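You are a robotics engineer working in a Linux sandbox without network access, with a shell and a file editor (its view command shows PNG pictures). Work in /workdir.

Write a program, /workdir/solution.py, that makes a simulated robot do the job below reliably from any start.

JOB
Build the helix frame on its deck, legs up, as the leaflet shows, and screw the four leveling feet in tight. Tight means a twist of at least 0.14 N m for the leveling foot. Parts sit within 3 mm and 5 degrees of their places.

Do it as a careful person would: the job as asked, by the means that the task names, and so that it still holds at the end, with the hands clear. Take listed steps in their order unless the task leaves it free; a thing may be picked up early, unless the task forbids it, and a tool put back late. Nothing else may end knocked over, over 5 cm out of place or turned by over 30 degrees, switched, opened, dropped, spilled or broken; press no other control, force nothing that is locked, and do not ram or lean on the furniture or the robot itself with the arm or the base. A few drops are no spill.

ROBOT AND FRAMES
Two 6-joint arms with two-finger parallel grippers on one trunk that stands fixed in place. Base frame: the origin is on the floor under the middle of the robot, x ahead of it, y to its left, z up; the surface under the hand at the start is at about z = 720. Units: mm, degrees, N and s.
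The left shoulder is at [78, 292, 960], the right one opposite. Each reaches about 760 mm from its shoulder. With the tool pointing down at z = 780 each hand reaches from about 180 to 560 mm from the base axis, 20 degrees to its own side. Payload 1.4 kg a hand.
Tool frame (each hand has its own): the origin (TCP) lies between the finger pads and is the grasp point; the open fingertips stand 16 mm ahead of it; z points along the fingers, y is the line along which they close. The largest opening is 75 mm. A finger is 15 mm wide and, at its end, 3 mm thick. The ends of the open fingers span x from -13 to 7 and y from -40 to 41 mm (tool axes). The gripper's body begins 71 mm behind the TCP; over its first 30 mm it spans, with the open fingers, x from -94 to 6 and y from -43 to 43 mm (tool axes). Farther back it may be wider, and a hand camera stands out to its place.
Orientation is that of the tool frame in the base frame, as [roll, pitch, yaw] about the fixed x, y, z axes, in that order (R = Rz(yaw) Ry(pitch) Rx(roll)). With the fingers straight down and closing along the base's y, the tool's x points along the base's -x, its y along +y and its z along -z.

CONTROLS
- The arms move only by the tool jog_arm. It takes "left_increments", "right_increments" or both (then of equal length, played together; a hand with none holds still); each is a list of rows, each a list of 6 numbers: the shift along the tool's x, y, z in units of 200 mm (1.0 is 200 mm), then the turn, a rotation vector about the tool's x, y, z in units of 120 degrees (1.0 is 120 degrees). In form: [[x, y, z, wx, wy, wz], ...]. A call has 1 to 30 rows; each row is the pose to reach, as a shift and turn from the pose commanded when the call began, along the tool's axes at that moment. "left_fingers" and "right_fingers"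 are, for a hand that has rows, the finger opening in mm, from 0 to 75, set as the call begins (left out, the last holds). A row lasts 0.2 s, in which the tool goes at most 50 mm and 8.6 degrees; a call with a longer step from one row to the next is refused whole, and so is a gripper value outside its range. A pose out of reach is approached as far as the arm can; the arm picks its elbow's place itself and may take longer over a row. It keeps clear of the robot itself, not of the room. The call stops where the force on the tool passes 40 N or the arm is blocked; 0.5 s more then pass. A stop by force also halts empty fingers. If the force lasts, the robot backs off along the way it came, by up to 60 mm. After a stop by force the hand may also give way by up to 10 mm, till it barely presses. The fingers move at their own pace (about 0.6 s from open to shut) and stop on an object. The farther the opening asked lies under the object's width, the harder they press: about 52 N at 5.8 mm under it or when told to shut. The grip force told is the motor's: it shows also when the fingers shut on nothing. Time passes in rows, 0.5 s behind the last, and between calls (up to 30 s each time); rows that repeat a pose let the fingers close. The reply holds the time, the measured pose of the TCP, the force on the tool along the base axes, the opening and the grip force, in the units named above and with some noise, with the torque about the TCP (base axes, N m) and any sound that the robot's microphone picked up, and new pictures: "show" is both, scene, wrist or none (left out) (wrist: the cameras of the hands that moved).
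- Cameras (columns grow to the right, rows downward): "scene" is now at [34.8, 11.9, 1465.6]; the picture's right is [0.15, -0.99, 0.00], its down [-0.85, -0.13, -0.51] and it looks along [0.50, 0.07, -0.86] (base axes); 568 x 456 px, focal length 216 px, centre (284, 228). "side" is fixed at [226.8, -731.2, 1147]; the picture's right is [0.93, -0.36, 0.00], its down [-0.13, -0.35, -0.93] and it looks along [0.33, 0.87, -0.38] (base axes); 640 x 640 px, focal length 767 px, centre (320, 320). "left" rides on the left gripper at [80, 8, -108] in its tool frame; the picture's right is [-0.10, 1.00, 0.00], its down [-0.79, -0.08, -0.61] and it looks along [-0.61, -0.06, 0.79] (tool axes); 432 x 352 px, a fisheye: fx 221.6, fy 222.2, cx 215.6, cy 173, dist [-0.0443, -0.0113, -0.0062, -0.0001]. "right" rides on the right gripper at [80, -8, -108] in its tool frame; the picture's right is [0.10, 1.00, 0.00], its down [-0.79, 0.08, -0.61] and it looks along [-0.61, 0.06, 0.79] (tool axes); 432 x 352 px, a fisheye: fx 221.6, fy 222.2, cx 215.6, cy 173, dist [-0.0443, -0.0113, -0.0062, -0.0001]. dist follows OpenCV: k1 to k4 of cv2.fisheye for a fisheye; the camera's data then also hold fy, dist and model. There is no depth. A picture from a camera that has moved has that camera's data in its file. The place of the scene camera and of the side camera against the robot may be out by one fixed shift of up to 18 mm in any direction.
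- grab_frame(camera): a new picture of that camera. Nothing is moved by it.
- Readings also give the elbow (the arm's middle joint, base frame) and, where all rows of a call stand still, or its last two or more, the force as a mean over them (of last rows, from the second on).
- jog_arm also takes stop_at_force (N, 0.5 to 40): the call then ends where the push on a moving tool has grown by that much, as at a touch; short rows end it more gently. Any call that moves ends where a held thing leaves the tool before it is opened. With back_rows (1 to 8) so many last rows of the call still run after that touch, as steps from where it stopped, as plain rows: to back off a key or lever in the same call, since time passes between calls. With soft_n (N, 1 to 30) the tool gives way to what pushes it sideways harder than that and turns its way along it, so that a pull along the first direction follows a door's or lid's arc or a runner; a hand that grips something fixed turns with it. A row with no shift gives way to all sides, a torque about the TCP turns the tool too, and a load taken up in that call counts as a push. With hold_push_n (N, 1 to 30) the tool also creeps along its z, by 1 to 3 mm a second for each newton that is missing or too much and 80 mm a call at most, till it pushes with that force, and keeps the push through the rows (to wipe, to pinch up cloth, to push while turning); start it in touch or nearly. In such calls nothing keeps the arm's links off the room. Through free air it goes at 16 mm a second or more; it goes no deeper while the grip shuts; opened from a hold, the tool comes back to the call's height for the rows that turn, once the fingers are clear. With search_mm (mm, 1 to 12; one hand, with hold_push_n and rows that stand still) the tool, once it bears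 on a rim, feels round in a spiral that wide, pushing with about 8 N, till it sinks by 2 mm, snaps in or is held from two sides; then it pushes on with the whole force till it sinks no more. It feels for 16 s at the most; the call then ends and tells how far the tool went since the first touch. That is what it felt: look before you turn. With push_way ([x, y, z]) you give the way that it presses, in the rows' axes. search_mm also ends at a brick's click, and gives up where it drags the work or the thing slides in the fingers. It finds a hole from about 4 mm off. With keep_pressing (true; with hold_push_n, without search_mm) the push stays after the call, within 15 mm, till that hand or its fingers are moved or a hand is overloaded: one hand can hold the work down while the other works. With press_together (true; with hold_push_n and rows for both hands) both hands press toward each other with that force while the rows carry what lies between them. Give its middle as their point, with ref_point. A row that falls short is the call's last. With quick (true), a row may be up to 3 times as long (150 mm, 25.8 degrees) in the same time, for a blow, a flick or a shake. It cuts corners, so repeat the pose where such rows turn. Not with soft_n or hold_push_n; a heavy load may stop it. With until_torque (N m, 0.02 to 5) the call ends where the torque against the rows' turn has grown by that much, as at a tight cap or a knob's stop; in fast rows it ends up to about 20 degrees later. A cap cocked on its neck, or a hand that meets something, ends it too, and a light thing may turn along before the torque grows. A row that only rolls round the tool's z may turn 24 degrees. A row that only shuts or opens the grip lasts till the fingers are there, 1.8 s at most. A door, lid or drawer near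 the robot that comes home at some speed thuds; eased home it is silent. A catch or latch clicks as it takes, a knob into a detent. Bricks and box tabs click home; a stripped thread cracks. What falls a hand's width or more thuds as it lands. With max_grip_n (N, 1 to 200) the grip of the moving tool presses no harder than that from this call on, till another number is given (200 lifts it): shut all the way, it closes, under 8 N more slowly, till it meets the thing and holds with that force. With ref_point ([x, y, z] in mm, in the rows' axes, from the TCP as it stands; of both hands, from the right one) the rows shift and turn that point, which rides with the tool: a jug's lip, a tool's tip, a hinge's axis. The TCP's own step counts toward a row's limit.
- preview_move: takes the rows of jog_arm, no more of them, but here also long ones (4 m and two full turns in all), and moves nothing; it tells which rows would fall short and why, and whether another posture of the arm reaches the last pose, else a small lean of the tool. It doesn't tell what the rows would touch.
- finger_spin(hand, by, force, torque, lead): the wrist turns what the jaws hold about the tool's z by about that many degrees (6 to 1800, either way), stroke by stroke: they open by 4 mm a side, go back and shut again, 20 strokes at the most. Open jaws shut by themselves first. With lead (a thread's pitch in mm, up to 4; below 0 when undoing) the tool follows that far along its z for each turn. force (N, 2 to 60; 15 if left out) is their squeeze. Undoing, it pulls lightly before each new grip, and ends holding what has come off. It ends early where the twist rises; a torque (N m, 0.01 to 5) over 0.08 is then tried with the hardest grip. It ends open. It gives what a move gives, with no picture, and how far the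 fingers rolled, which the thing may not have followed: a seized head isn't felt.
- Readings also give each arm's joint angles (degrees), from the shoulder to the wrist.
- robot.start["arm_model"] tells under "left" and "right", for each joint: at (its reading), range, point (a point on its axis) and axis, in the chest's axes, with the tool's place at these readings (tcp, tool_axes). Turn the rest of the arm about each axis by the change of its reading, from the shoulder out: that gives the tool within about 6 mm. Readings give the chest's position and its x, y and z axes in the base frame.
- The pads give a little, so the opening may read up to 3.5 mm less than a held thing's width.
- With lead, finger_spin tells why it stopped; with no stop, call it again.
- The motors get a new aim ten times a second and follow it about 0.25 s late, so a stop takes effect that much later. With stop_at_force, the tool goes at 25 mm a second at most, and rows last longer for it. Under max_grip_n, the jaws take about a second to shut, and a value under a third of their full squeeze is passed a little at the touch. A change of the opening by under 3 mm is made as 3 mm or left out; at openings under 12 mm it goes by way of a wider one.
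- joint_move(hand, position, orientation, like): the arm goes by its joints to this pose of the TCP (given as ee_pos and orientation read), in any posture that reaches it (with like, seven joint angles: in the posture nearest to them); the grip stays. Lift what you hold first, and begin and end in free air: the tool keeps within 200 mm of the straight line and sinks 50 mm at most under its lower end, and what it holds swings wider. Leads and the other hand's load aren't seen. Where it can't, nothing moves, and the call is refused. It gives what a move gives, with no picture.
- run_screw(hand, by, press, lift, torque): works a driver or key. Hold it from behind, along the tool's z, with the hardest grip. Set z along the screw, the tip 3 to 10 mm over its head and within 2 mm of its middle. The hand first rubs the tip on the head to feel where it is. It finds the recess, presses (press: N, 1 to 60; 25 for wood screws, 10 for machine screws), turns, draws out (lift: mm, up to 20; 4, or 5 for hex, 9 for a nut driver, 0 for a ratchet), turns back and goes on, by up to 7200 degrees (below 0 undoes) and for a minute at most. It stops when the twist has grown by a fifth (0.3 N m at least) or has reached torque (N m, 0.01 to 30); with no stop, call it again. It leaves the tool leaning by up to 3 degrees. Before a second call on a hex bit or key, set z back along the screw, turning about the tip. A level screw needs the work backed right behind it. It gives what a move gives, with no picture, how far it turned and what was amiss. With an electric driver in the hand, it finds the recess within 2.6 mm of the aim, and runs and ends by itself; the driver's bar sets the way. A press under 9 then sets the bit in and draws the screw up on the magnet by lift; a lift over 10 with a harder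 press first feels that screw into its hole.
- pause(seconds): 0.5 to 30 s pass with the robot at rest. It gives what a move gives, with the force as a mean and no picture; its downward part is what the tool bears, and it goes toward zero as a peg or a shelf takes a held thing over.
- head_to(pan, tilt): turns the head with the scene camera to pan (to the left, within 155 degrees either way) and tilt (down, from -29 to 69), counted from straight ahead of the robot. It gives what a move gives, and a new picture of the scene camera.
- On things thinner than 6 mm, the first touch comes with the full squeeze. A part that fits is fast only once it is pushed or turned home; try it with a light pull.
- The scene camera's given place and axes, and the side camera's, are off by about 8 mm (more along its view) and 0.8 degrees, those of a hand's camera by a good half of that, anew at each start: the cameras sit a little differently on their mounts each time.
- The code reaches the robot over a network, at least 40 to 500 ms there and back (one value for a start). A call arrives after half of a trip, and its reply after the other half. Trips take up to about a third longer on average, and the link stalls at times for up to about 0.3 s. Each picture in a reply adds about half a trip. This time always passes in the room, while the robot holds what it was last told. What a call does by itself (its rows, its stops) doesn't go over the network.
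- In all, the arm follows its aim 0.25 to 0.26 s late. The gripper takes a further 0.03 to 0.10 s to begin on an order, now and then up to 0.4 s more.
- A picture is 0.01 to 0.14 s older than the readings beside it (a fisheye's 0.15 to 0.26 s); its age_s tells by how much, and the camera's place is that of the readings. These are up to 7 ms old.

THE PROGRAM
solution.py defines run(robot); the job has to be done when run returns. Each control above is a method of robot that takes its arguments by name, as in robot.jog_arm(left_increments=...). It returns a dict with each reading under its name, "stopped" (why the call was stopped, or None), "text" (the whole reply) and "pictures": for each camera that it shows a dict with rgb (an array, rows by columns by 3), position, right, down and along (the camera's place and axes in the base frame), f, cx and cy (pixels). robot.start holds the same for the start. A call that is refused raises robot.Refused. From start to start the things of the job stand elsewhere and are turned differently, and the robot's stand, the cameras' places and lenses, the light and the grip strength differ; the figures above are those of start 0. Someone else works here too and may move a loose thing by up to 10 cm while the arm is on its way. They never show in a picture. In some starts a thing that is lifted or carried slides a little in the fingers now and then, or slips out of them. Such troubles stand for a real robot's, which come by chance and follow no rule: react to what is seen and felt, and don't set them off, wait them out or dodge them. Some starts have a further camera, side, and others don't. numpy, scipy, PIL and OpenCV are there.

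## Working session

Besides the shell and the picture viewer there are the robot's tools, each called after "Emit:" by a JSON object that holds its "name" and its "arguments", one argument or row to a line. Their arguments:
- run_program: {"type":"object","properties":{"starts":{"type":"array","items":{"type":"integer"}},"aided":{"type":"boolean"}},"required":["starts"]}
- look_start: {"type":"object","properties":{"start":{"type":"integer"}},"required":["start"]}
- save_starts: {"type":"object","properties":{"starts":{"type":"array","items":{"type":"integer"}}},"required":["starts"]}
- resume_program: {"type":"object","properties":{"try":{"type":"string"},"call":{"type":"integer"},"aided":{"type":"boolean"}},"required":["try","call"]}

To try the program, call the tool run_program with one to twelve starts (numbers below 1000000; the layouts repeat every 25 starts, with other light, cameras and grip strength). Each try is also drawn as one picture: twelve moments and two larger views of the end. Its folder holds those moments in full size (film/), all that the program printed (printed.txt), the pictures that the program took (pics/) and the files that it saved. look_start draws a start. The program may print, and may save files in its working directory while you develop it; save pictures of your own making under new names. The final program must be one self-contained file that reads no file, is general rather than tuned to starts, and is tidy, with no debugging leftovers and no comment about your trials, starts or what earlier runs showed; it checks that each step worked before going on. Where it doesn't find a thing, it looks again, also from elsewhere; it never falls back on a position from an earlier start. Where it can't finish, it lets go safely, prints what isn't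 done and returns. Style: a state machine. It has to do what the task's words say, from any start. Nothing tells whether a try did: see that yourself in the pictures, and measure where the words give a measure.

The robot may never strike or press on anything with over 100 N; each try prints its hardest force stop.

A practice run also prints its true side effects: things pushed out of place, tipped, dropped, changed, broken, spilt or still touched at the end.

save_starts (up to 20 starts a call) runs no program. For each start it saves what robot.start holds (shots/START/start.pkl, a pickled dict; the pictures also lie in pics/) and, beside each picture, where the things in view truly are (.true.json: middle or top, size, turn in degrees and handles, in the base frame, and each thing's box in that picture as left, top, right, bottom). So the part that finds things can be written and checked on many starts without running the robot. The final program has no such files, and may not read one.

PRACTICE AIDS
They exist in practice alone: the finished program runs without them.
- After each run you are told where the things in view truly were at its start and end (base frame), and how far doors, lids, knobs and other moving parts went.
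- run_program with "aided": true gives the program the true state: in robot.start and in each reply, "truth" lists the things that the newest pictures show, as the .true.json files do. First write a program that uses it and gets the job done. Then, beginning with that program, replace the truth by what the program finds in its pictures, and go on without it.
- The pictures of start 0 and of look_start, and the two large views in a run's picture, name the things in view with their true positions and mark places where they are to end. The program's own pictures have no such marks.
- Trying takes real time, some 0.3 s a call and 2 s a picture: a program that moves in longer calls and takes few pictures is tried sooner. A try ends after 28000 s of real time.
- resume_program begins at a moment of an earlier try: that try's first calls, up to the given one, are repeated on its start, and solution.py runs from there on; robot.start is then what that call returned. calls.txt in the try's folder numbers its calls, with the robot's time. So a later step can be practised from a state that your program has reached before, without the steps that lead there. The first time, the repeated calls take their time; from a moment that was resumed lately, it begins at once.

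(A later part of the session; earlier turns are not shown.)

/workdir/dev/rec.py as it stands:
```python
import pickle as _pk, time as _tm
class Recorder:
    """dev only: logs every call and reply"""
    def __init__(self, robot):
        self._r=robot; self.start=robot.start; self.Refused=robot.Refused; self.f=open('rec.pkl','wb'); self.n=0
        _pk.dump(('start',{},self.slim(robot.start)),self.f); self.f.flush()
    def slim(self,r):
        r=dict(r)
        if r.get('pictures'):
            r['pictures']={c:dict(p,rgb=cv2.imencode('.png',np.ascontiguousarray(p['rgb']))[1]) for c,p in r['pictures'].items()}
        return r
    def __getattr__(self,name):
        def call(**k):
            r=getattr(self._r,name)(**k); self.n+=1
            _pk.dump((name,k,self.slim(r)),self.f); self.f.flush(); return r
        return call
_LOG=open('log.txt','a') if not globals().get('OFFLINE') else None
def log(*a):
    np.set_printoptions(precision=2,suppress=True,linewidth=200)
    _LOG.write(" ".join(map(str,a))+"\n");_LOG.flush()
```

```bash
cd /workdir/dev; wc -l src/*.py; cat mk.sh; cat src/90_job.py
```

```text
   122 src/10_geom.py
   114 src/20_shape.py
   144 src/25_parts.py
   254 src/30_view.py
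    95 src/40_kin.py
   258 src/50_world.py
    70 src/55_survey.py
   138 src/60_arm.py
    37 src/62_relief.py
   157 src/63_feet.py
    74 src/64_wood.py
   372 src/65_plan.py
    49 src/70_screw.py
   710 src/90_job.py
  2594 total
cd /workdir/dev; MAIN=1 python3 build.py rec.py spy.py "$@"
# ---------------------------------------------------------------- the job

IN_BERTH = {"long joist": (3, 0.6, 0.3, 0.5, 0.1, 0.3), "cross joist": (3, 0.6, 0.3, 0.5, 0.1, 0.3),
            "leg": (1.5, 1.5, 0.3, 1, 1, 1.5)}
IN_SEAT = {"long joist": (0.3, 0.3, 0.2, 0.3, 0.1, 0.1), "cross joist": (0.3, 0.3, 0.2, 0.3, 0.1, 0.1),
           "leg": (0.8, 0.8, 0.3, 0.6, 0.6, 1)}
ASTRAY = (3, 3, 6, 2, 2, 2)
BEARINGS = {"long joist": [(-60, 0, -47), (60, 0, -47)], "cross joist": [(-105, 0, -40), (105, 0, -40)],
            "leg": [(0, 0, -LEG_HEIGHT)], "foot": [(0, 0, -HEAD / 2 - STUD)]}
PROBES = np.array([(x, y, 0) for x in np.arange(-5, 5.1, 0.5) for y in np.arange(-5, 5.1, 0.5)])
PATIENCE = 18  # setbacks with one part after which the job is given up


def ledges(name, seat):
    """The heights over its seat at which a part may catch on its way down, with the offset that gets it past each."""
    outward = np.sign(KINDS[name].seats[seat][:3, 3]) * (1, 1, 0)
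    if name == "long joist":
        return [(32, 3.5 * outward)] * bool(outward.any()) + [(7, 0 * outward)]
    if name == "cross joist":
        return [(40, 0.7 * outward), (32, 0.7 * outward), (20, 0 * outward)]
    if name == "leg":
        return [(40, -2.5 * outward), (32, 1.0 * outward)]
    return [(7, 0 * outward)]


def change(before, after):
    """The greater of the shift in mm and the turn in degrees between two poses."""
    return max(map(norm, gap(before, after).reshape(2, 3)))


class Setback(Exception):
    """Something went wrong; the job goes on with the given state."""

    def __init__(self, trouble, state):
        super().__init__(trouble)
        self.state = state


class Job:
    """A state machine: each state is a method that returns the next one, or raises a Setback."""

    def __init__(self, robot):
        self.robot, self.world = robot, World(robot.start)
        self.planner = Planner(self.world)
        self.arms = {hand: Arm(robot, self.world, hand) for hand in HANDS}
        self.part = self.route = self.turner = None
        self.eyes = []  # the hands whose cameras are on the work
        self.blanks = []  # spots at which something only looked like a missing part
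        self.tries = self.pulls = 0
        self.world.items = [
            Item("deck", DECK, "deck", np.eye(4)), Item("rack", JOIST_RACK, "joist rack", np.eye(4)),
            Item("rack", LEG_RACK, "leg rack", np.eye(4)), *(Item("leg", LEG, "leg rack", berth) for berth in LEG_BERTHS),
            *(Item(name, KINDS[name].shape, "joist rack", berth) for name, berth in JOIST_BERTHS),
            *(Item("foot", FOOT, "leg rack", shift(0, 60, 15), lost=True) for _ in POCKETS)]

    def run(self):
        state, ends, rng = self.begin, iter((self.give_up, self.finish)), np.random.default_rng(0)
        while state:
            try:
                state = state()
            except Exception as trouble:
                print(trouble)
                self.tries += 1
                self.planner.whim = rng.normal(size=3) * min(self.tries - 1, 5)
                state = getattr(trouble, "state", self.recover) if self.tries < PATIENCE else next(ends, self.report)

    # ------------------------------------------------------------ moving and holding

    def travel(self, hand, goal, opening=None, show=False):
        arm = self.arms[hand]
        stops = [stop + arm.droop for stop in self.planner.way(hand, goal, opening or arm.opening)[0]]
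        stopped = arm.play([*np.repeat(stops, 2, axis=0), stops[-1]], fingers=opening, show=show)["stopped"]
        self.check_grip(hand)
        if stopped or abs(arm.aim - arm.angles).max() > 7:
            raise Setback(f"the {hand} arm was held up on its way", self.recover)
        if not arm.sure:
            arm.jump(stops[-1])

    def park(self, hand, *rivals):
        """Takes a hand aside, to where it leaves room for the other hand, also at the poses rivals."""
        goal = self.planner.haven(hand, [self.world.tool(other(hand)), *rivals])
        if change(self.arms[hand].tool, goal) > 30:
            self.travel(hand, goal)

    def approach(self, hand, goal, opening=None):
        self.park(other(hand), goal)
        self.travel(hand, goal, opening, True)
        self.eyes = [hand]

    def clasp(self, hand, grasp):
        """Shuts the fingers on the part, and tells whether they hold it."""
        arm, part, kind = self.arms[hand], self.part, KINDS[self.part.kind]
        arm.grip(0, max_grip_n=45 if part.kind == "foot" else 200)
        if not (-3.5 < arm.opening - kind.widths[grasp] < 2.5 if kind.widths[grasp] else arm.opening > 5):
            return False
        self.world.attach(part, hand)
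        off = inv(kind.grasps[grasp]) @ inv(part.pose)
        part.pose = inv(kind.grasps[grasp] @ twist(np.r_[off[:3, 3], rotvec(off[:3, :3])] * (1, 0, 1, 0, 1, 0)))
        part.seat, part.width, part.failures = None, arm.opening, collections.Counter()
        return True

    def check_grip(self, hand):
        part = self.world.held(hand)
        if part and abs(self.arms[hand].opening - part.width) > 3.5:
            self.lose(part)
            raise Setback(f"the {part.kind} has slipped out of the fingers", self.recover)

    def leave(self, part):
        """Notes that a part now lies loose where it is thought to be."""
        place = self.world.pose(part)
        self.world.attach(part, min(BASES, key=lambda base: norm(gap(self.world.frame(base), place)[:3])))
        part.seat, part.shunned, part.failures = None, 0.0, collections.Counter()

    def lose(self, part):
        self.leave(part)
        part.lost, part.searches, part.astray, part.shape = True, 0, True, part.shape.astray

    def put(self, pose):
        """Lowers the held part to a pose, lets go and draws back."""
        part = self.part
        arm = self.arms[part.parent]
        arm.settle(pose @ inv(part.pose), 4)
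        arm.grip(part.width + 14)
        self.leave(part)
        arm.slide(shift(z=KINDS[part.kind].lift) @ arm.tool)

    def leg_in(self, seat):
        return next(leg for leg in self.world.parts("leg") if leg.seat == seat)

    def seat_pose(self, part, place):
        """Where a part is to be, in the deck's frame."""
        pose = KINDS[part.kind].places[place] @ part.like
        if part.kind == "foot":
            pose[:2, 3] = self.leg_in(place).pose[:2, 3]
        return pose

    def misfit(self, part, seat):
        """How far the points on which a part bears are from their places, along the deck's axes."""
        pose = inv(self.world.frame("deck")) @ self.world.pose(part)
        return carry(pose, BEARINGS[part.kind]) - carry(self.seat_pose(part, seat), BEARINGS[part.kind])

    def is_seated(self, part):
        return part.seat is not None and (part.kind == "foot" or abs(self.misfit(part, part.seat)).max() < 4)

    # ------------------------------------------------------------ looking

    def view(self, camera):
        pictures = (self.arms[camera].reply.pop("pictures", None) if camera in HANDS else None) or {}
        return self.world.view({"pictures": pictures} if camera in pictures else self.robot.grab_frame(camera=camera), camera)

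    def look(self, hands, free=None, wide=False):
        views = [self.view(hand) for hand in hands]
        fit = self.world.measure(views, free, wide)
        return self.world.accept(fit if fit.sound or wide else self.world.measure(views, free, True))

    def look_at(self, point, far, views=(), hand=None):
        """Looks at a point from another side than these views do."""
        hand = hand or HANDS[int(point[1] < 60)]
        earlier = lengthen(np.array([-EZ, *(view.pose[:3, 3] - point for view in views)]))

        def favour(sights):
            return 0.25 * np.degrees(np.arccos((sights @ earlier.T).max(1).clip(0.77, 1)))

        self.park(other(hand))
        goal = self.planner.vantage(hand, point, far, favour, [self.world.tool(other(hand))])
        self.approach(hand, self.arms[hand].tool if goal is None else goal, None if self.world.held(hand) else 75)
        return self.look([hand], wide=True)

    def watch(self):
        """Has the free hand look from the side at the part that the other is about to lower."""
        part, kind = self.part, KINDS[self.part.kind]
        tool, hand = self.arms[part.parent].tool, other(part.parent)
        point = carry(self.world.pose(part), part.shape.skin.mean(0)) - kind.lift / 2 * EZ
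        goal = self.planner.vantage(hand, point, 190 if part.kind == "foot" else 260, lambda sights: 16 * abs(sights @ tool[:3, 1]),
                                    [tool, shift(z=-kind.lift) @ tool, shift(z=-kind.lift / 2) @ tool])
        if goal is not None:
            self.travel(hand, goal, 75, True)
            self.eyes += [hand] * bool(self.look([hand], wide=True).sound)

    def refit(self, part, tight, loose, starts=()):
        """Looks at a part, and takes it to be off by more than tight only where that fits clearly better."""
        world, views, before = self.world, [self.view(hand) for hand in self.eyes], part.pose
        fit = world.measure(views, {part: tight})
        for count, part.pose in enumerate([before, *starts]):
            if not fit.sound or fit.share[part] < 0.6 or count == 0 and len(views) > 1:
                rival = world.measure(views, {part: loose}, True)
                if rival.sound and (not fit.sound or rival.amount[part] > 1.04 * fit.amount[part] + 4):
                    fit = rival
        part.pose = before
        return world.accept(fit)

    def move(self, part, pose):
        """Gives a part a new pose. A foot keeps its turn about its own axis, and is noted if it stands in a leg."""
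        world = self.world
        if part.kind == "foot" and part.parent not in HANDS:
            offs = carry(inv(world.frame("deck")), pose[:3, 3]) - np.array(KINDS["foot"].seats)[:, :3, 3] + 2.5 * EZ
            part.seat = next((seat for seat in world.free_seats("foot") if abs(offs[seat]).max() < 7 and pose[2, 2] > 0.9), None)
            if part.seat is not None:
                part.parent, part.target, part.pose = "deck", part.seat, shift(z=offs[part.seat, 2] - 2.5) @ self.seat_pose(part, part.seat)
                return
        if part.kind == "foot":
            pose = rigid(aligned(world.pose(part), pose[:3, 2])[:3, :3], pose[:3, 3])
        part.pose = inv(world.frame(part.parent)) @ pose

    def refit_foot(self, foot, views, *doubts):
        """Fits a foot with each of these doubts of place and axis, and tells whether it is there."""
        best, pinched = (None, 0.45), self.world.frame(foot.parent)[:3, 1] * (foot.parent == views[0].camera)
        for spread, swing in doubts:
            found = fit_known_foot(views, self.world.pose(foot), spread, swing, pinched)
            if found[1] > best[1] + 0.1:
                best = found
        if best[0] is not None:
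            self.move(foot, best[0])
        return best[0] is not None

    def sight(self, part):
        """Looks at a part that stands or lies free, and tells whether it is still there."""
        if part.kind == "foot":
            fit = self.look(self.eyes)
        else:
            fit = self.refit(part, (IN_BERTH if part.seat is None else IN_SEAT)[part.kind], ASTRAY)
        if not fit.sound:
            raise Setback("things are not where they were", self.survey)
        if part.kind == "foot":
            return self.refit_foot(part, fit.views, (1.0, 1.0), (2.5, 3.0 * len(fit.views)))
        return fit.share[part] > 0.45

    def check_hold(self, thorough):
        """Measures how the part lies in the fingers. Returns the fit, and whether the part was seen."""
        part = self.part
        if part.kind == "foot":
            fit = self.look(self.eyes, {self.leg_in(self.route.stop): IN_SEAT["leg"]})
            return fit, self.refit_foot(part, fit.views, *[(1.0, 2.5), (4.0, 12.0 if part.parent in self.eyes else 3.0)][:1 + thorough])
        across = abs(part.pose[1, :3])
        slid = np.r_[(0.4 if part.kind == "leg" else 1, 0.4, 0.8) * (1 - across), 0.5 * across]
        if thorough:
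            fit = self.refit(part, 0.25 + slid, 0.25 + 8 * slid, [turn(y=pivot) @ part.pose for pivot in (12, -12, 25, -25)])
        else:
            fit = self.look(self.eyes, {part: 0.25 + slid})
        return fit, fit.share[part] > 0.4

    def check_work(self, thorough):
        """Measures how the part lies in the fingers, and where the deck is."""
        if not self.check_hold(thorough)[0].sound:
            raise Setback("the deck is not where it was", self.survey)

    def check_way_up(self):
        """Turns the held part over in the model if it fits the pictures clearly better so."""
        part, views, merits = self.part, [self.view(hand) for hand in self.eyes], []
        poses, shape, part.shape = (part.pose, part.pose @ part.shape.overturn), part.shape, part.shape.astray
        for part.pose in poses:
            fit = self.world.measure(views, {part: np.full(6, 0.5)})
            merits.append(fit.share[part] * fit.amount[part])
        part.pose, part.shape = poses[int(merits[1] > 1.05 * merits[0] + 3)], shape

    def sweep(self, centre, radius):
        """Views that show each spot of the table round a point from several sides."""
        relief, spots = self.planner.relief(), self.planner.table(20)
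        spots = spots - relief.above(spots)[:, None] * EZ
        spots = spots[(np.linalg.norm((spots - centre)[:, :2], axis=1) < radius) & (spots[:, 2] < TABLE + 60) & (spots[:, 0] < 720)]
        nearness = np.exp(-distance.cdist(spots, spots, "sqeuclidean") / 2 / 70 ** 2)
        wanted, views = np.full(len(spots), 3), []
        while len(views) < radius / 40 and wanted.sum() > 0.15 * len(spots):
            at = (nearness @ wanted ** 2).argmax()
            views += self.look_at(spots[at] + 12 * EZ, 270, views).views
            view, eye = views[-1], views[-1].pose[:3, 3]
            seen = view.clear(view.pixels(spots), view.open) & relief.shows(eye, spots) & (np.linalg.norm(spots - eye, axis=1) < 380)
            wanted = np.maximum(wanted - (seen | (nearness[at] > 0.7)), 0)
        return views

    def examine(self, part, pose, earlier=()):
        """Takes three close looks, and tells whether the part lies near this pose."""
        views, middle, relief = [], carry(pose, part.shape.middle), self.planner.relief([part])
        for _ in range(3):
            views += self.look_at(middle, 170 if part.kind == "foot" else 240, views).views
        if part.kind == "foot":
            pose, score = fit_lying_foot(views, relief, middle, (10, 5, 2.5)) if part.astray else fit_known_foot(views, pose, 3.0, 8.0)
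< truncated lines 295-422 >
...name)), None)
        if name is None or self.tries > PATIENCE:
            return self.give_up if name else self.finish
        parts, seats = [part for part in world.parts(name) if not part.done], world.free_seats(name)
        missing, known = [part for part in parts if part.lost], [part for part in parts if not part.lost]
        for self.part in known:
            if not self.part.sure:
                return self.study
            if self.is_seated(self.part) and self.part.seat == self.part.target:
                return self.screw if name == "foot" else self.tick
        begun = [part for part in known if part.target in seats
                 and (name != "foot" or part.parent in HANDS or part.seat is not None)]
        route = None
        if begun:
            route = self.planner.next_route(begun[:1], [begun[0].target])
        elif known and all(part.searches > (1 if name == "foot" else 3) for part in missing):
            route = self.planner.next_route(known, seats)
        if route:
            self.route, self.part, route.part.target = route, route.part, route.seat
            return self.carry_on if route.part.parent in HANDS else self.take
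        if any(part.searches < 5 for part in missing):
            self.part = missing[0]
            return self.search
        for part in known:
            part.sure = False
        self.tries += 4
        raise Setback(f"no {name} can be taken", self.survey)

    def take(self):
        world, route, part = self.world, self.route, self.part
        arm, kind = self.arms[route.hand], KINDS[part.kind]

        def goal():
            return world.pose(part) @ kind.grasps[route.grasp]

        planned = goal()
        self.approach(arm.hand, shift(z=kind.lift) @ planned, kind.openings[route.grasp])
        if not self.sight(part) or change(planned, goal()) > 9:
            raise self.miss(f"the {part.kind} lies otherwise than thought")
        arm.settle(goal(), show=True)
        self.look(self.eyes, {} if part.kind == "foot" else {part: np.array(IN_BERTH[part.kind]) / 2})
        off = norm(gap(arm.tool, goal())[:3])
        if off > 1.8 and arm.reach(goal(), 2.5, 2) > 4.5 or not self.clasp(arm.hand, route.grasp):
            arm.grip(kind.openings[route.grasp])
            arm.slide(shift(z=kind.lift) @ arm.tool)
            raise self.miss(f"the fingers missed the {part.kind}")
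        arm.slide(shift(z=kind.lift) @ arm.tool, 6)
        self.check_grip(arm.hand)
        return self.carry_on if route.stop is None else self.choose

    def miss(self, trouble):
        """The setback of a failed take: the part is to be looked at again, and taken in another way."""
        part, grasps = self.part, KINDS[self.part.kind].grasps
        unlike = np.linalg.norm((grasps - grasps[self.route.grasp]) * (2, 2, 2, 0.04), axis=(1, 2))
        part.sure, part.shunned = False, part.shunned + 6 * np.exp(-unlike ** 2 / 2)
        return Setback(trouble, self.choose)

    def carry_on(self):
        return self.lay_down if self.route.stop is None else self.hand_over if self.route.passed else self.bring

    def lay_down(self):
        """Lays the held part down in an open spot."""
        part, pose = self.part, self.planner.clearing(self.part)
        self.approach(part.parent, shift(z=KINDS[part.kind].lift) @ pose @ inv(part.pose))
        self.look(self.eyes)
        self.put(pose)
        part.sure, part.astray, part.shape = False, True, part.shape.astray
        return self.choose

    def hand_over(self):
        """Passes the held part to the other hand."""
        world, part, kind = self.world, self.part, KINDS[self.part.kind]
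        giver, taker = self.arms[part.parent], self.arms[other(part.parent)]
        meeting, grasp = self.planner.meeting(part, self.route.stop)
        part.failures[True] += 1
        if meeting is None:
            raise Setback(f"the {part.kind} can't be handed over", self.choose)

        def goal(back):
            return world.pose(part) @ kind.grasps[grasp] @ shift(z=-back)

        def break_off(trouble):
            taker.slide(taker.tool @ shift(z=-STAND_OFF - carry(inv(goal(0)), taker.tool[:3, 3])[2]))
            self.check_grip(giver.hand)
            return Setback(trouble, self.choose)

        self.park(taker.hand, meeting)
        self.travel(giver.hand, meeting)
        giver.settle(meeting)
        self.check_grip(giver.hand)
        planned, opening = goal(0), kind.openings[grasp] + 6
        self.travel(taker.hand, goal(STAND_OFF), opening, True)
        self.eyes = [taker.hand] + [giver.hand] * (part.kind != "foot")
        for back, doubt in ((28, 2.5), (0, 1.0)):
            world.loosen((taker.hand, "play"), doubt * np.array([1, 1, 1, 0.2, 0.2, 0.2]))
            if not self.check_hold(True)[1] or change(planned, goal(0)) > 20 or world.room(taker.hand, goal(0)) < 0:
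                raise break_off(f"the other hand doesn't see the {part.kind} where it should be")
            taker.reach(goal(back), 2.5, 2, show=back > 0)
        if not self.clasp(taker.hand, grasp):
            taker.grip(opening)
            raise break_off(f"the other hand missed the {part.kind}")
        giver.grip(giver.opening + PARTING + 1)
        giver.slide(giver.tool @ shift(z=-STAND_OFF))
        self.check_grip(taker.hand)
        self.park(giver.hand)
        return self.choose

    def bring(self):
        """Carries the part to just over its stop, and measures how it lies in the fingers."""
        part, kind, stop = self.part, KINDS[self.part.kind], self.route.stop
        part.astray, part.shape = False, kind.shape
        part.like, before = kind.turns[self.planner.puts_held(part, stop, self.planner.relief()).argmax()], part.pose
        self.approach(part.parent, self.over_seat(np.zeros(3), kind.lift))
        self.watch()
        self.check_work(True)
        if part.searches and part.kind != "foot":
            self.check_way_up()
        if change(before, part.pose) > 6:
            raise Setback(f"the {part.kind} lies otherwise in the fingers than thought", self.choose)
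        if stop < len(kind.seats):
            return self.seat
        self.put(shift(z=-1.5) @ self.world.frame("deck") @ self.seat_pose(part, stop))
        return self.choose

    def seat(self):
        """Lowers the part, feeling its way past each ledge on which it may catch."""
        part = self.part
        arm, steps = self.arms[part.parent], ledges(part.kind, self.route.stop)
        arm.reach(self.over_seat(steps[0][1], steps[0][0] + 10), 2.5, 2, show=True)
        self.check_work(False)
        home = all(self.pass_ledge(level, offset) for level, offset in steps)
        if home:
            self.shake(arm.line(self.over_seat(np.zeros(3), -6), 2.5))
        self.world.loosen("deck", (1.5, 1.5, 0.4))
        self.check_hold(part.kind == "foot")
        if home and self.height() < max(3.5, 0.4 * steps[-1][0]):
            return self.let_go
        arm.slide(shift(z=KINDS[part.kind].lift - self.height()) @ arm.tool, 4)
        self.check_grip(arm.hand)
        part.failures[False] += 1
        raise Setback(f"the {part.kind} didn't go home", self.choose)

    def over_seat(self, offset, height, yaw=0.0):
        """The tool's pose at which the held part is this far beside and above its stop."""
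        place = shift(*offset + height * EZ) @ self.seat_pose(self.part, self.route.stop) @ turn(z=yaw)
        return self.world.frame("deck") @ place @ inv(self.part.pose)

    def height(self):
        return self.misfit(self.part, self.route.stop)[:, 2].max()

    def shake(self, poses):
        arm = self.arms[self.part.parent]
        poses = poses + poses[-1:] * (len(poses) % 2)
        arm.play(arm.shaken(poses + poses[-1:], [1.6] * len(poses) + [0]))
        self.check_grip(arm.hand)

    def pass_ledge(self, level, offset):
        """Goes down past a ledge: straight, then rubbing in a spiral or hopping to where the opening is likeliest."""
        part, seat = self.part, self.route.stop
        arm = self.arms[part.parent]
        if self.height() > level + 12:
            arm.reach(self.over_seat(offset, level + 9), 2.5, 2, show=True)
            self.look([arm.hand])
        if self.height() > level - 4:
            self.shake([self.over_seat(offset, h) for h in np.arange(min(self.height(), level + 5), level - 8.1, -1.1)])
        chances = np.exp(-(PROBES ** 2).sum(1) / 6)
        aim = bias = np.zeros(3)
        for attempt in range(8):
            top = self.height()
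            if top < level - 3.5:
                return True
            if attempt % 3 == 0 and part.kind != "foot":
                turns = zip(np.linspace(2, 5, 23), np.arange(23) * 0.8 + attempt)
                self.shake([self.over_seat(offset + radius * np.array([math.cos(a), math.sin(a), 0]), top - 3.5, 0.6 * math.sin(2.3 * a))
                            for radius, a in turns] + [self.over_seat(offset, h) for h in np.linspace(top - 4, level - 8, 5)])
                continue
            landed = self.misfit(part, seat).mean(0) * (1, 1, 0) - offset
            chances = chances * (1 - 0.7 * np.exp(-((PROBES - landed) ** 2).sum(1) / 2.5))
            bias, aim = np.clip(bias + 0.3 * (aim - landed), -3, 3), PROBES[chances.argmax()]
            arm.settle(self.over_seat(offset + aim + bias, top + 5), show=attempt % 3 == 1)
            if attempt % 3 == 1:
                self.world.loosen("deck", (1.5, 1.5, 0.4))
                self.check_work(False)
            self.shake([self.over_seat(offset + aim + bias, h) for h in np.arange(top + 4, level - 7.1, -1.1)])
        return self.height() < level - 3.5

    def let_go(self):
        """Opens the fingers, draws back and checks that the part stands in its seat."""
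        part, kind, seat = self.part, KINDS[self.part.kind], self.route.stop
        arm = self.arms[part.parent]
        arm.relax()
        arm.grip(part.width + 16)
        self.leave(part)
        part.parent, part.pose, part.seat, part.sure = "deck", self.seat_pose(part, seat), seat, False
        arm.slide(shift(z=kind.lift) @ arm.tool, show=True)
        self.world.loosen("deck", (1, 1, 0.3))
        part.sure = self.sight(part) and self.is_seated(part)
        return self.choose

    def tick(self):
        part = self.part
        if part.kind.endswith("joist"):
            part.pose = self.seat_pose(part, part.seat)
        part.done, self.tries, self.planner.whim = True, 0, np.zeros(3)
        print(f"{part.kind} {part.seat + 1} is in place")
        return self.choose

    # ------------------------------------------------------------ screwing

    def screw(self):
        """Brings a hand over a foot that stands in its leg."""
        foot = self.part
        foot.pose = self.seat_pose(foot, foot.seat)
        hand, tilt, yaws = self.planner.stroke(foot)
        if hand is None:
            raise Setback("no hand can turn the foot", self.survey)
        self.turner = Turner(self.arms[hand], foot, self.leg_in(foot.seat), tilt, yaws)
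        self.approach(hand, self.turner.tool(40), 50)
        if not self.look(self.eyes, {self.turner.leg: IN_SEAT["leg"]}).sound:
            raise Setback("the deck is not where it was", self.survey)
        self.arms[hand].settle(self.turner.tool(6))
        return self.spin

    def regrip(self, yaw, force):
        turner, arm = self.turner, self.turner.arm
        turner.go_back(yaw)
        self.world.loosen("deck", (1, 1, 0.3))
        self.look(self.eyes, {turner.leg: np.array(IN_SEAT["leg"]) / 2})
        if norm(gap(arm.tool, turner.tool())[:3]) > 2:
            arm.reach(turner.tool(), 2, 2)
        arm.grip(0, max_grip_n=force)
        self.wind(0)

    def wind(self, by):
        turner = self.turner
        if by:
            turner.turn(by)
        if not turner.grips:
            turner.release()
            turner.arm.slide(shift(z=45) @ turner.arm.tool)
            self.world.loosen("deck", (4, 4, 1))
            turner.foot.sure = False
            raise Setback("the fingers are off the foot", self.choose)

    def spin(self):
        """One stroke with a light grip, which slips when the foot is snug; near the thread's end in small steps."""
        turner, foot, snug = self.turner, self.part, False
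        if foot.turned > 2.5 * TURNS:
            raise Setback("the foot doesn't get tight", self.give_up)
        self.regrip(turner.yaws[0], 15)
        while turner.yaw > turner.yaws[-1] + 6 and not snug:
            by = min(np.clip(TURNS - 100 - foot.turned, 12, 120), turner.yaw - turner.yaws[-1])
            self.wind(by)
            snug = turner.strain > 0.11 + 0.003 * turner.tilt
            turner.idling += [turner.twist] * bool(not snug and foot.turned < TURNS - 60)
        turner.release()
        return self.tighten if snug or foot.turned > TURNS + 60 else self.spin

    def tighten(self):
        """Turns on with a hard grip, in steps that the wrist's give takes up, till the twist is ample."""
        turner, foot, felt = self.turner, self.part, 0.0
        self.regrip(turner.yaws[len(turner.yaws) // 4], 55)
        last, floor = max(turner.yaw - 40, turner.yaws[-1]), 0.15 + 0.002 * turner.tilt
        while turner.yaw > last and felt < 0.45:
            self.wind(2.5)
            felt = felt + turner.strain - floor if turner.strain > floor else 0.0
        turner.release()
        if felt < 0.45:
            return self.spin
        turner.arm.slide(shift(z=45) @ turner.arm.tool, show=True)
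        foot.pose = shift(z=-THREAD) @ self.seat_pose(foot, foot.seat)
        self.world.loosen("deck", (3, 3, 1))
        if not (self.sight(foot) and foot.turned > TURNS - 150):
            if not self.examine(foot, self.world.pose(foot)):
                foot.sure = False
                raise Setback("the foot is not in its leg", self.choose)
            if self.misfit(foot, foot.seat)[0, 2] > 2.0 - THREAD:
                raise Setback("the foot is stiff, but not down", self.screw)
        return self.tick

    # ------------------------------------------------------------ mishaps and the end

    def recover(self):
        """Lifts the hands clear and looks everything over again."""
        for hand, arm in self.arms.items():
            if arm.tool[2, 3] < 930:
                arm.slide(shift(z=50) @ arm.tool, fingers=None if self.world.held(hand) else max(arm.opening, 30))
        return self.survey

    def give_up(self):
        if any(self.world.held(hand) for hand in HANDS):
            self.lay_down()
        return self.finish

    def finish(self):
        for hand in HANDS:
            self.park(hand)
        return self.report

    def report(self):
        undone = ", ".join(f"{len(seats)} x {name}" for name in KINDS if (seats := self.world.free_seats(name)))
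        print(f"not done: {undone}" if undone else "the frame is built and its feet are tight")


def run(robot):
    Job(robot).run()
```

```bash
cd /workdir/dev; cat src/60_arm.py src/70_screw.py
```

```text
# ---------------------------------------------------------------- moving an arm

SHAKE = np.array([0.3, 1.2, -1.1, 1.0, 0.6, 0.7])  # a swing, in degrees, that just frees each joint from its friction
DRAG = np.array([0.25, 0.9, 0.3, 0.55, 0.5, 0.35])  # how far friction holds each joint behind its aim
CALM = [*np.linspace(1.6, 0.6, 13), 0]  # swings that die away


class Arm:
    """Sends rows to one arm, and keeps track of the joint angles that its motors aim at."""

    def __init__(self, robot, world, hand):
        self.robot, self.world, self.hand = robot, world, hand
        self.chain = world.chains[hand]
        self.aim, self.synced = world.angles[hand], None
        self.droop = np.array([0, -0.08, -0.25, 0.15, 0, 0])
        self.reply = robot.start

    @property
    def angles(self):
        return self.world.angles[self.hand]

    @property
    def tool(self):
        return self.world.tool(self.hand)

    @property
    def opening(self):
        return self.world.openings[self.hand]

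    @property
    def sure(self):
        """Whether the aim is known exactly: a stop of either arm resets it to where the tool is."""
        return self.synced == self.world.stops and abs(self.aim - self.angles).max() < 2.5

    def take(self, reply):
        self.reply = reply
        self.world.read(reply)
        if reply["stopped"]:
            self.aim = self.angles
        return reply

    def jump(self, angles):
        """A move by the joints in free air, after which the aim is known exactly."""
        pose = self.chain.pose(angles)
        reply = self.robot.joint_move(hand=self.hand, position=pose[:3, 3].tolist(),
                                      orientation=to_euler(pose[:3, :3]).tolist(), like=np.insert(angles, 2, 0).tolist())
        self.aim, self.synced = angles, self.world.stops
        return self.take(reply)

    def rows(self, aims):
        back = inv(self.chain.pose(self.aim))
        steps = [back @ self.chain.pose(aim) for aim in aims]
        return [[*(step[:3, 3] / 200).tolist(), *(rotvec(step[:3, :3]) / 120).tolist()] for step in steps]

    def spaced(self, aims, most):
        """The aims, with more between them wherever a step would exceed most (mm, degrees)."""
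        out, last = [], self.aim
        for aim in aims:
            for count in itertools.count(1):
                poses = [self.chain.pose(q) for q in np.linspace(last, aim, count + 1)]
                steps = np.array([gap(a, b) for a, b in zip(poses, poses[1:])]).reshape(-1, 2, 3)
                if (np.linalg.norm(steps, axis=2) < most).all():
                    break
            out += list(np.linspace(last, aim, count + 1)[1:])
            last = aim
        return out

    def play(self, aims, fingers=None, show=False, **options):
        aims = self.spaced(aims, (44, 20 if options.get("quick") else 8.2))
        if fingers is not None:
            options[self.hand + "_fingers"] = float(fingers)
        for first in range(0, len(aims), 30):
            part = aims[first:first + 30]
            if show and first + 30 >= len(aims):
                options["show"] = "wrist"
            options[self.hand + "_increments"] = self.rows(part)
            reply = self.robot.jog_arm(**options)
            self.aim = part[-1]
            if self.take(reply)["stopped"]:
                break
        return self.reply

    def aims(self, poses):
        return [self.world.readings(self.hand, pose) + self.droop for pose in poses]

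    def shaken(self, poses, sizes=1.2):
        """Aims that swing about these poses, so that friction leaves no joint behind."""
        sizes = np.broadcast_to(sizes, len(poses)) * (-1) ** np.arange(len(poses))
        return [aim + SHAKE * size for aim, size in zip(self.aims(poses), sizes)]

    def led(self, poses):
        """Aims that run ahead of these poses by as much as friction holds each joint back."""
        aims = np.array(self.aims(poses))
        return list(aims + DRAG * np.tanh(np.gradient(aims, axis=0) / 0.15))

    def line(self, goal, step=12.0, start=None):
        """An even number of poses along the straight way from the tool, or from start, to goal."""
        start = self.tool if start is None else start
        way = gap(start, goal)
        count = 2 * max(1, math.ceil(max(norm(way[:3]) / step, norm(way[3:]) / 5) / 2))
        return [nudge(start, way * (k + 1) / count) for k in range(count)]

    def slide(self, goal, step=8.0, **options):
        """Goes straight to a pose, shaking itself free of friction, and stands still there."""
        line = self.line(goal, step)
        return self.play(self.shaken(line + [goal] * 2, [1.2] * len(line) + [0, 0]), **options)

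    def settle(self, goal, step=6.0, **options):
        """Goes straight to a pose in free air, comes to rest on it, and learns how far the arm droops there."""
        line = self.line(goal, step) if norm(gap(self.tool, goal)[:3]) > step else []
        reply = self.play(self.shaken(line + [goal] * len(CALM), [1.2] * len(line) + CALM), **options)
        miss = self.world.readings(self.hand, goal) - self.angles
        if abs(miss).max() < 1.0:
            self.droop = self.droop + 0.35 * miss
        return reply

    def reach(self, goal, near=1.5, tries=3, **options):
        """Settles again and again, aiming against its miss, till it is near a pose. Returns the miss in mm."""
        bias = np.zeros(6)
        for _ in range(tries):
            stopped = self.settle(nudge(goal, bias), **options)["stopped"]
            miss = gap(self.tool, goal)
            if stopped or norm(miss[:3]) < near:
                break
            bias += 0.4 * miss
        return norm(miss[:3])

    def relax(self):
        """Takes the aim back to where the tool is, so that it neither pushes nor pulls."""
        return self.play(self.shaken([self.tool] * 5, [1.2, 1.0, 0.8, 0.6, 0]))

    def grip(self, opening, **options):
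        return self.play([self.aim] * 3, fingers=opening, **options)

    def torque(self, point):
        """The torque, in N m, that acts on the tool about the plumb line through a point."""
        lever = (self.tool[:3, 3] - point) / 1000
        return self.reply[self.hand + "_torque"][2] + np.cross(lever, self.reply[self.hand + "_contact_force"])[2]
# ---------------------------------------------------------------- turning a foot

TURNS = 1440.0  # degrees that a foot takes to run down its thread


class Turner:
    """Turns the foot in a leg about its own axis with one hand; yaws falls clockwise over one stroke."""

    def __init__(self, arm, foot, leg, tilt, yaws):
        self.arm, self.foot, self.leg, self.tilt, self.yaws = arm, foot, leg, tilt, yaws
        self.yaw, self.idling = yaws[0], [0.05]

    @property
    def top(self):
        return self.arm.world.pose(self.leg)[:3, 3]

    @property
    def grips(self):
        return abs(self.arm.opening - 2 * HEAD_RADIUS + 1.5) < 3.5 and not self.arm.reply["stopped"]

    @property
    def twist(self):
        return self.arm.torque(self.top)

    @property
    def strain(self):
        """The twist, in N m, beyond what the wrist and the thread take while the foot runs freely."""
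        return self.twist - np.median(self.idling)

    def tool(self, rise=0.0, yaw=None):
        height = HEAD / 2 + THREAD * max(0.0, 1 - self.foot.turned / TURNS) + 0.085 * self.tilt + rise
        return shift(*self.top + height * EZ) @ head_grasp(self.yaw if yaw is None else yaw, self.tilt, 3.5)

    def sweep(self, yaw, rise):
        yaws, self.yaw = np.linspace(self.yaw, yaw, 3 + int(abs(yaw - self.yaw) / 16)), yaw
        return self.arm.led([self.tool(rise, step) for step in yaws])[1:]

    def go_back(self, yaw):
        """Swings the open fingers to a yaw, and takes a picture there."""
        aims = self.sweep(yaw, 3)
        self.arm.play(aims + self.arm.shaken([self.tool()] * 9, [*np.linspace(1.5, 0.6, 8), 0]), show=True, quick=True)

    def turn(self, by):
        self.foot.turned += by
        aims = self.sweep(self.yaw - by, -2)
        self.arm.play(aims if by > 5 else aims[-1:], quick=True)

    def release(self):
        self.arm.play(self.arm.shaken([shift(z=1.5) @ self.arm.tool] * 3, [1, 1, 0]), fingers=50)
```

```bash
cd /workdir/dev; sed -n 205,345p src/90_job.py
```

```text
    def refit_foot(self, foot, views, *doubts):
        """Fits a foot with each of these doubts of place and axis, and tells whether it is there."""
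        best, pinched = (None, 0.45), self.world.frame(foot.parent)[:3, 1] * (foot.parent == views[0].camera)
        for spread, swing in doubts:
            found = fit_known_foot(views, self.world.pose(foot), spread, swing, pinched)
            if found[1] > best[1] + 0.1:
                best = found
        if best[0] is not None:
            self.move(foot, best[0])
        return best[0] is not None

    def sight(self, part):
        """Looks at a part that stands or lies free, and tells whether it is still there."""
        if part.kind == "foot":
            fit = self.look(self.eyes)
        else:
            fit = self.refit(part, (IN_BERTH if part.seat is None else IN_SEAT)[part.kind], ASTRAY)
        if not fit.sound:
            raise Setback("things are not where they were", self.survey)
        if part.kind == "foot":
            return self.refit_foot(part, fit.views, (1.0, 1.0), (2.5, 3.0 * len(fit.views)))
        return fit.share[part] > 0.45

    def check_hold(self, thorough):
        """Measures how the part lies in the fingers. Returns the fit, and whether the part was seen."""
        part = self.part
        if part.kind == "foot":
            fit = self.look(self.eyes, {self.leg_in(self.route.stop): IN_SEAT["leg"]})
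            return fit, self.refit_foot(part, fit.views, *[(1.0, 2.5), (4.0, 12.0 if part.parent in self.eyes else 3.0)][:1 + thorough])
        across = abs(part.pose[1, :3])
        slid = np.r_[(0.4 if part.kind == "leg" else 1, 0.4, 0.8) * (1 - across), 0.5 * across]
        if thorough:
            fit = self.refit(part, 0.25 + slid, 0.25 + 8 * slid, [turn(y=pivot) @ part.pose for pivot in (12, -12, 25, -25)])
        else:
            fit = self.look(self.eyes, {part: 0.25 + slid})
        return fit, fit.share[part] > 0.4

    def check_work(self, thorough):
        """Measures how the part lies in the fingers, and where the deck is."""
        if not self.check_hold(thorough)[0].sound:
            raise Setback("the deck is not where it was", self.survey)

    def check_way_up(self):
        """Turns the held part over in the model if it fits the pictures clearly better so."""
        part, views, merits = self.part, [self.view(hand) for hand in self.eyes], []
        poses, shape, part.shape = (part.pose, part.pose @ part.shape.overturn), part.shape, part.shape.astray
        for part.pose in poses:
            fit = self.world.measure(views, {part: np.full(6, 0.5)})
            merits.append(fit.share[part] * fit.amount[part])
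        part.pose, part.shape = poses[int(merits[1] > 1.05 * merits[0] + 3)], shape

    def sweep(self, centre, radius):
        """Views that show each spot of the table round a point from several sides."""
        relief, spots = self.planner.relief(), self.planner.table(20)
        spots = spots - relief.above(spots)[:, None] * EZ
        spots = spots[(np.linalg.norm((spots - centre)[:, :2], axis=1) < radius) & (spots[:, 2] < TABLE + 60) & (spots[:, 0] < 720)]
        nearness = np.exp(-distance.cdist(spots, spots, "sqeuclidean") / 2 / 70 ** 2)
        wanted, views = np.full(len(spots), 3), []
        while len(views) < radius / 40 and wanted.sum() > 0.15 * len(spots):
            at = (nearness @ wanted ** 2).argmax()
            views += self.look_at(spots[at] + 12 * EZ, 270, views).views
            view, eye = views[-1], views[-1].pose[:3, 3]
            seen = view.clear(view.pixels(spots), view.open) & relief.shows(eye, spots) & (np.linalg.norm(spots - eye, axis=1) < 380)
            wanted = np.maximum(wanted - (seen | (nearness[at] > 0.7)), 0)
        return views

    def examine(self, part, pose, earlier=()):
        """Takes three close looks, and tells whether the part lies near this pose."""
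        views, middle, relief = [], carry(pose, part.shape.middle), self.planner.relief([part])
        for _ in range(3):
            views += self.look_at(middle, 170 if part.kind == "foot" else 240, views).views
        if part.kind == "foot":
            pose, score = fit_lying_foot(views, relief, middle, (10, 5, 2.5)) if part.astray else fit_known_foot(views, pose, 3.0, 8.0)
        elif part.astray:
            pose, score = find_wood(self.world, part, [*views, *earlier], relief, middle, 40, [pose])[0]
        else:
            pose, score, _ = fit_wood(self.world, part, views, pose, ASTRAY)
        if score > LIKELY:
            self.move(part, pose)
        return score > LIKELY

    def find(self, name):
        """Looks over the table, more widely each time, round where a missing part was last thought to be."""
        world = self.world
        missing = [part for part in world.parts(name) if part.lost]
        first = min(missing, key=lambda part: part.searches)
        centre, radius = carry(world.pose(first), first.shape.skin.mean(0)), min(190 + 80 * first.searches, 430)
        for part in missing:
            part.searches += norm(gap(world.pose(part), world.pose(first))[:3]) < 100
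        views, relief, doubtful = self.sweep(centre, radius), self.planner.relief(), 0
        found = find_feet(views, relief, centre, radius) if name == "foot" else find_wood(world, first, views, relief, centre, radius)
        seen = [carry(world.pose(part), part.shape.middle) for part in world.parts(name) if not part.lost]
        for pose, score in found:
            spot = carry(pose, first.shape.middle)
            if not missing or score < POSSIBLE or doubtful > 3 or any(norm(spot - rival) < 22 for rival in seen + self.blanks * bool(score < LIKELY)):
                continue
            part = min(missing, key=lambda part: norm(gap(world.pose(part), pose)[:3]))
            seen.append(spot)
            if score > SURE and name == "foot":
                self.move(part, pose)
            elif not self.examine(part, pose, views):
                self.blanks, doubtful = self.blanks + [spot], doubtful + 1
                continue
            part.lost, part.sure = False, True
            missing.remove(part)

    # ------------------------------------------------------------ finding things

    def begin(self):
        for hand, arm in self.arms.items():
            arm.jump(self.world.readings(hand, PARKS[hand]))
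        return self.survey

    def survey(self):
        """Finds the deck and both racks, first from the head and then from each hand."""
        world, planner = self.world, self.planner
        for hand in HANDS:
            self.park(hand)
        view = self.view("scene")
        for base in BASES:
            items = [item for item in world.items if item.parent == base and not item.lost and item.kind != "foot"]
            pose, score = locate(view, base, items)
            if score < 0.3 and planner.edge is None:
                raise Setback(f"the {base} is not in sight", self.turn_head)
            if base == "deck" and abs(wrap(yaw_of(pose) - yaw_of(world.frame(base)))) > 90:
                pose = pose @ turn(z=180)
            world.place(base, pose if score > 0.3 else world.frame(base), (14, 14, 2))
        world.accept(world.measure([view]))
        if planner.edge is None:
            planner.edge = table_edge(view, world.frame("deck"))
        planner.fences = fences(world.frame("deck"), world.frame("joist rack")) if not self.pulls else planner.fences
        for hand, base, offset in (("left", "deck", (-40, 110, 20)), ("left", "joist rack", (-40, -60, 40)),
                                   ("right", "deck", (-40, -130, 20))):
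            if not self.look_at(world.frame(base)[:3, 3] + offset, 300, hand=hand).sound:
                raise Setback(f"the {hand} hand doesn't see the {base} where the head does", self.turn_head)
        return self.choose if self.part else self.take_stock

    def turn_head(self):
        pan, tilt = self.robot.start["head pan, tilt"]
        side = (-1) ** int(self.tries)
        self.world.read(self.robot.head_to(pan=pan + 12 * side, tilt=min(tilt + 5 * side, 68)))
```

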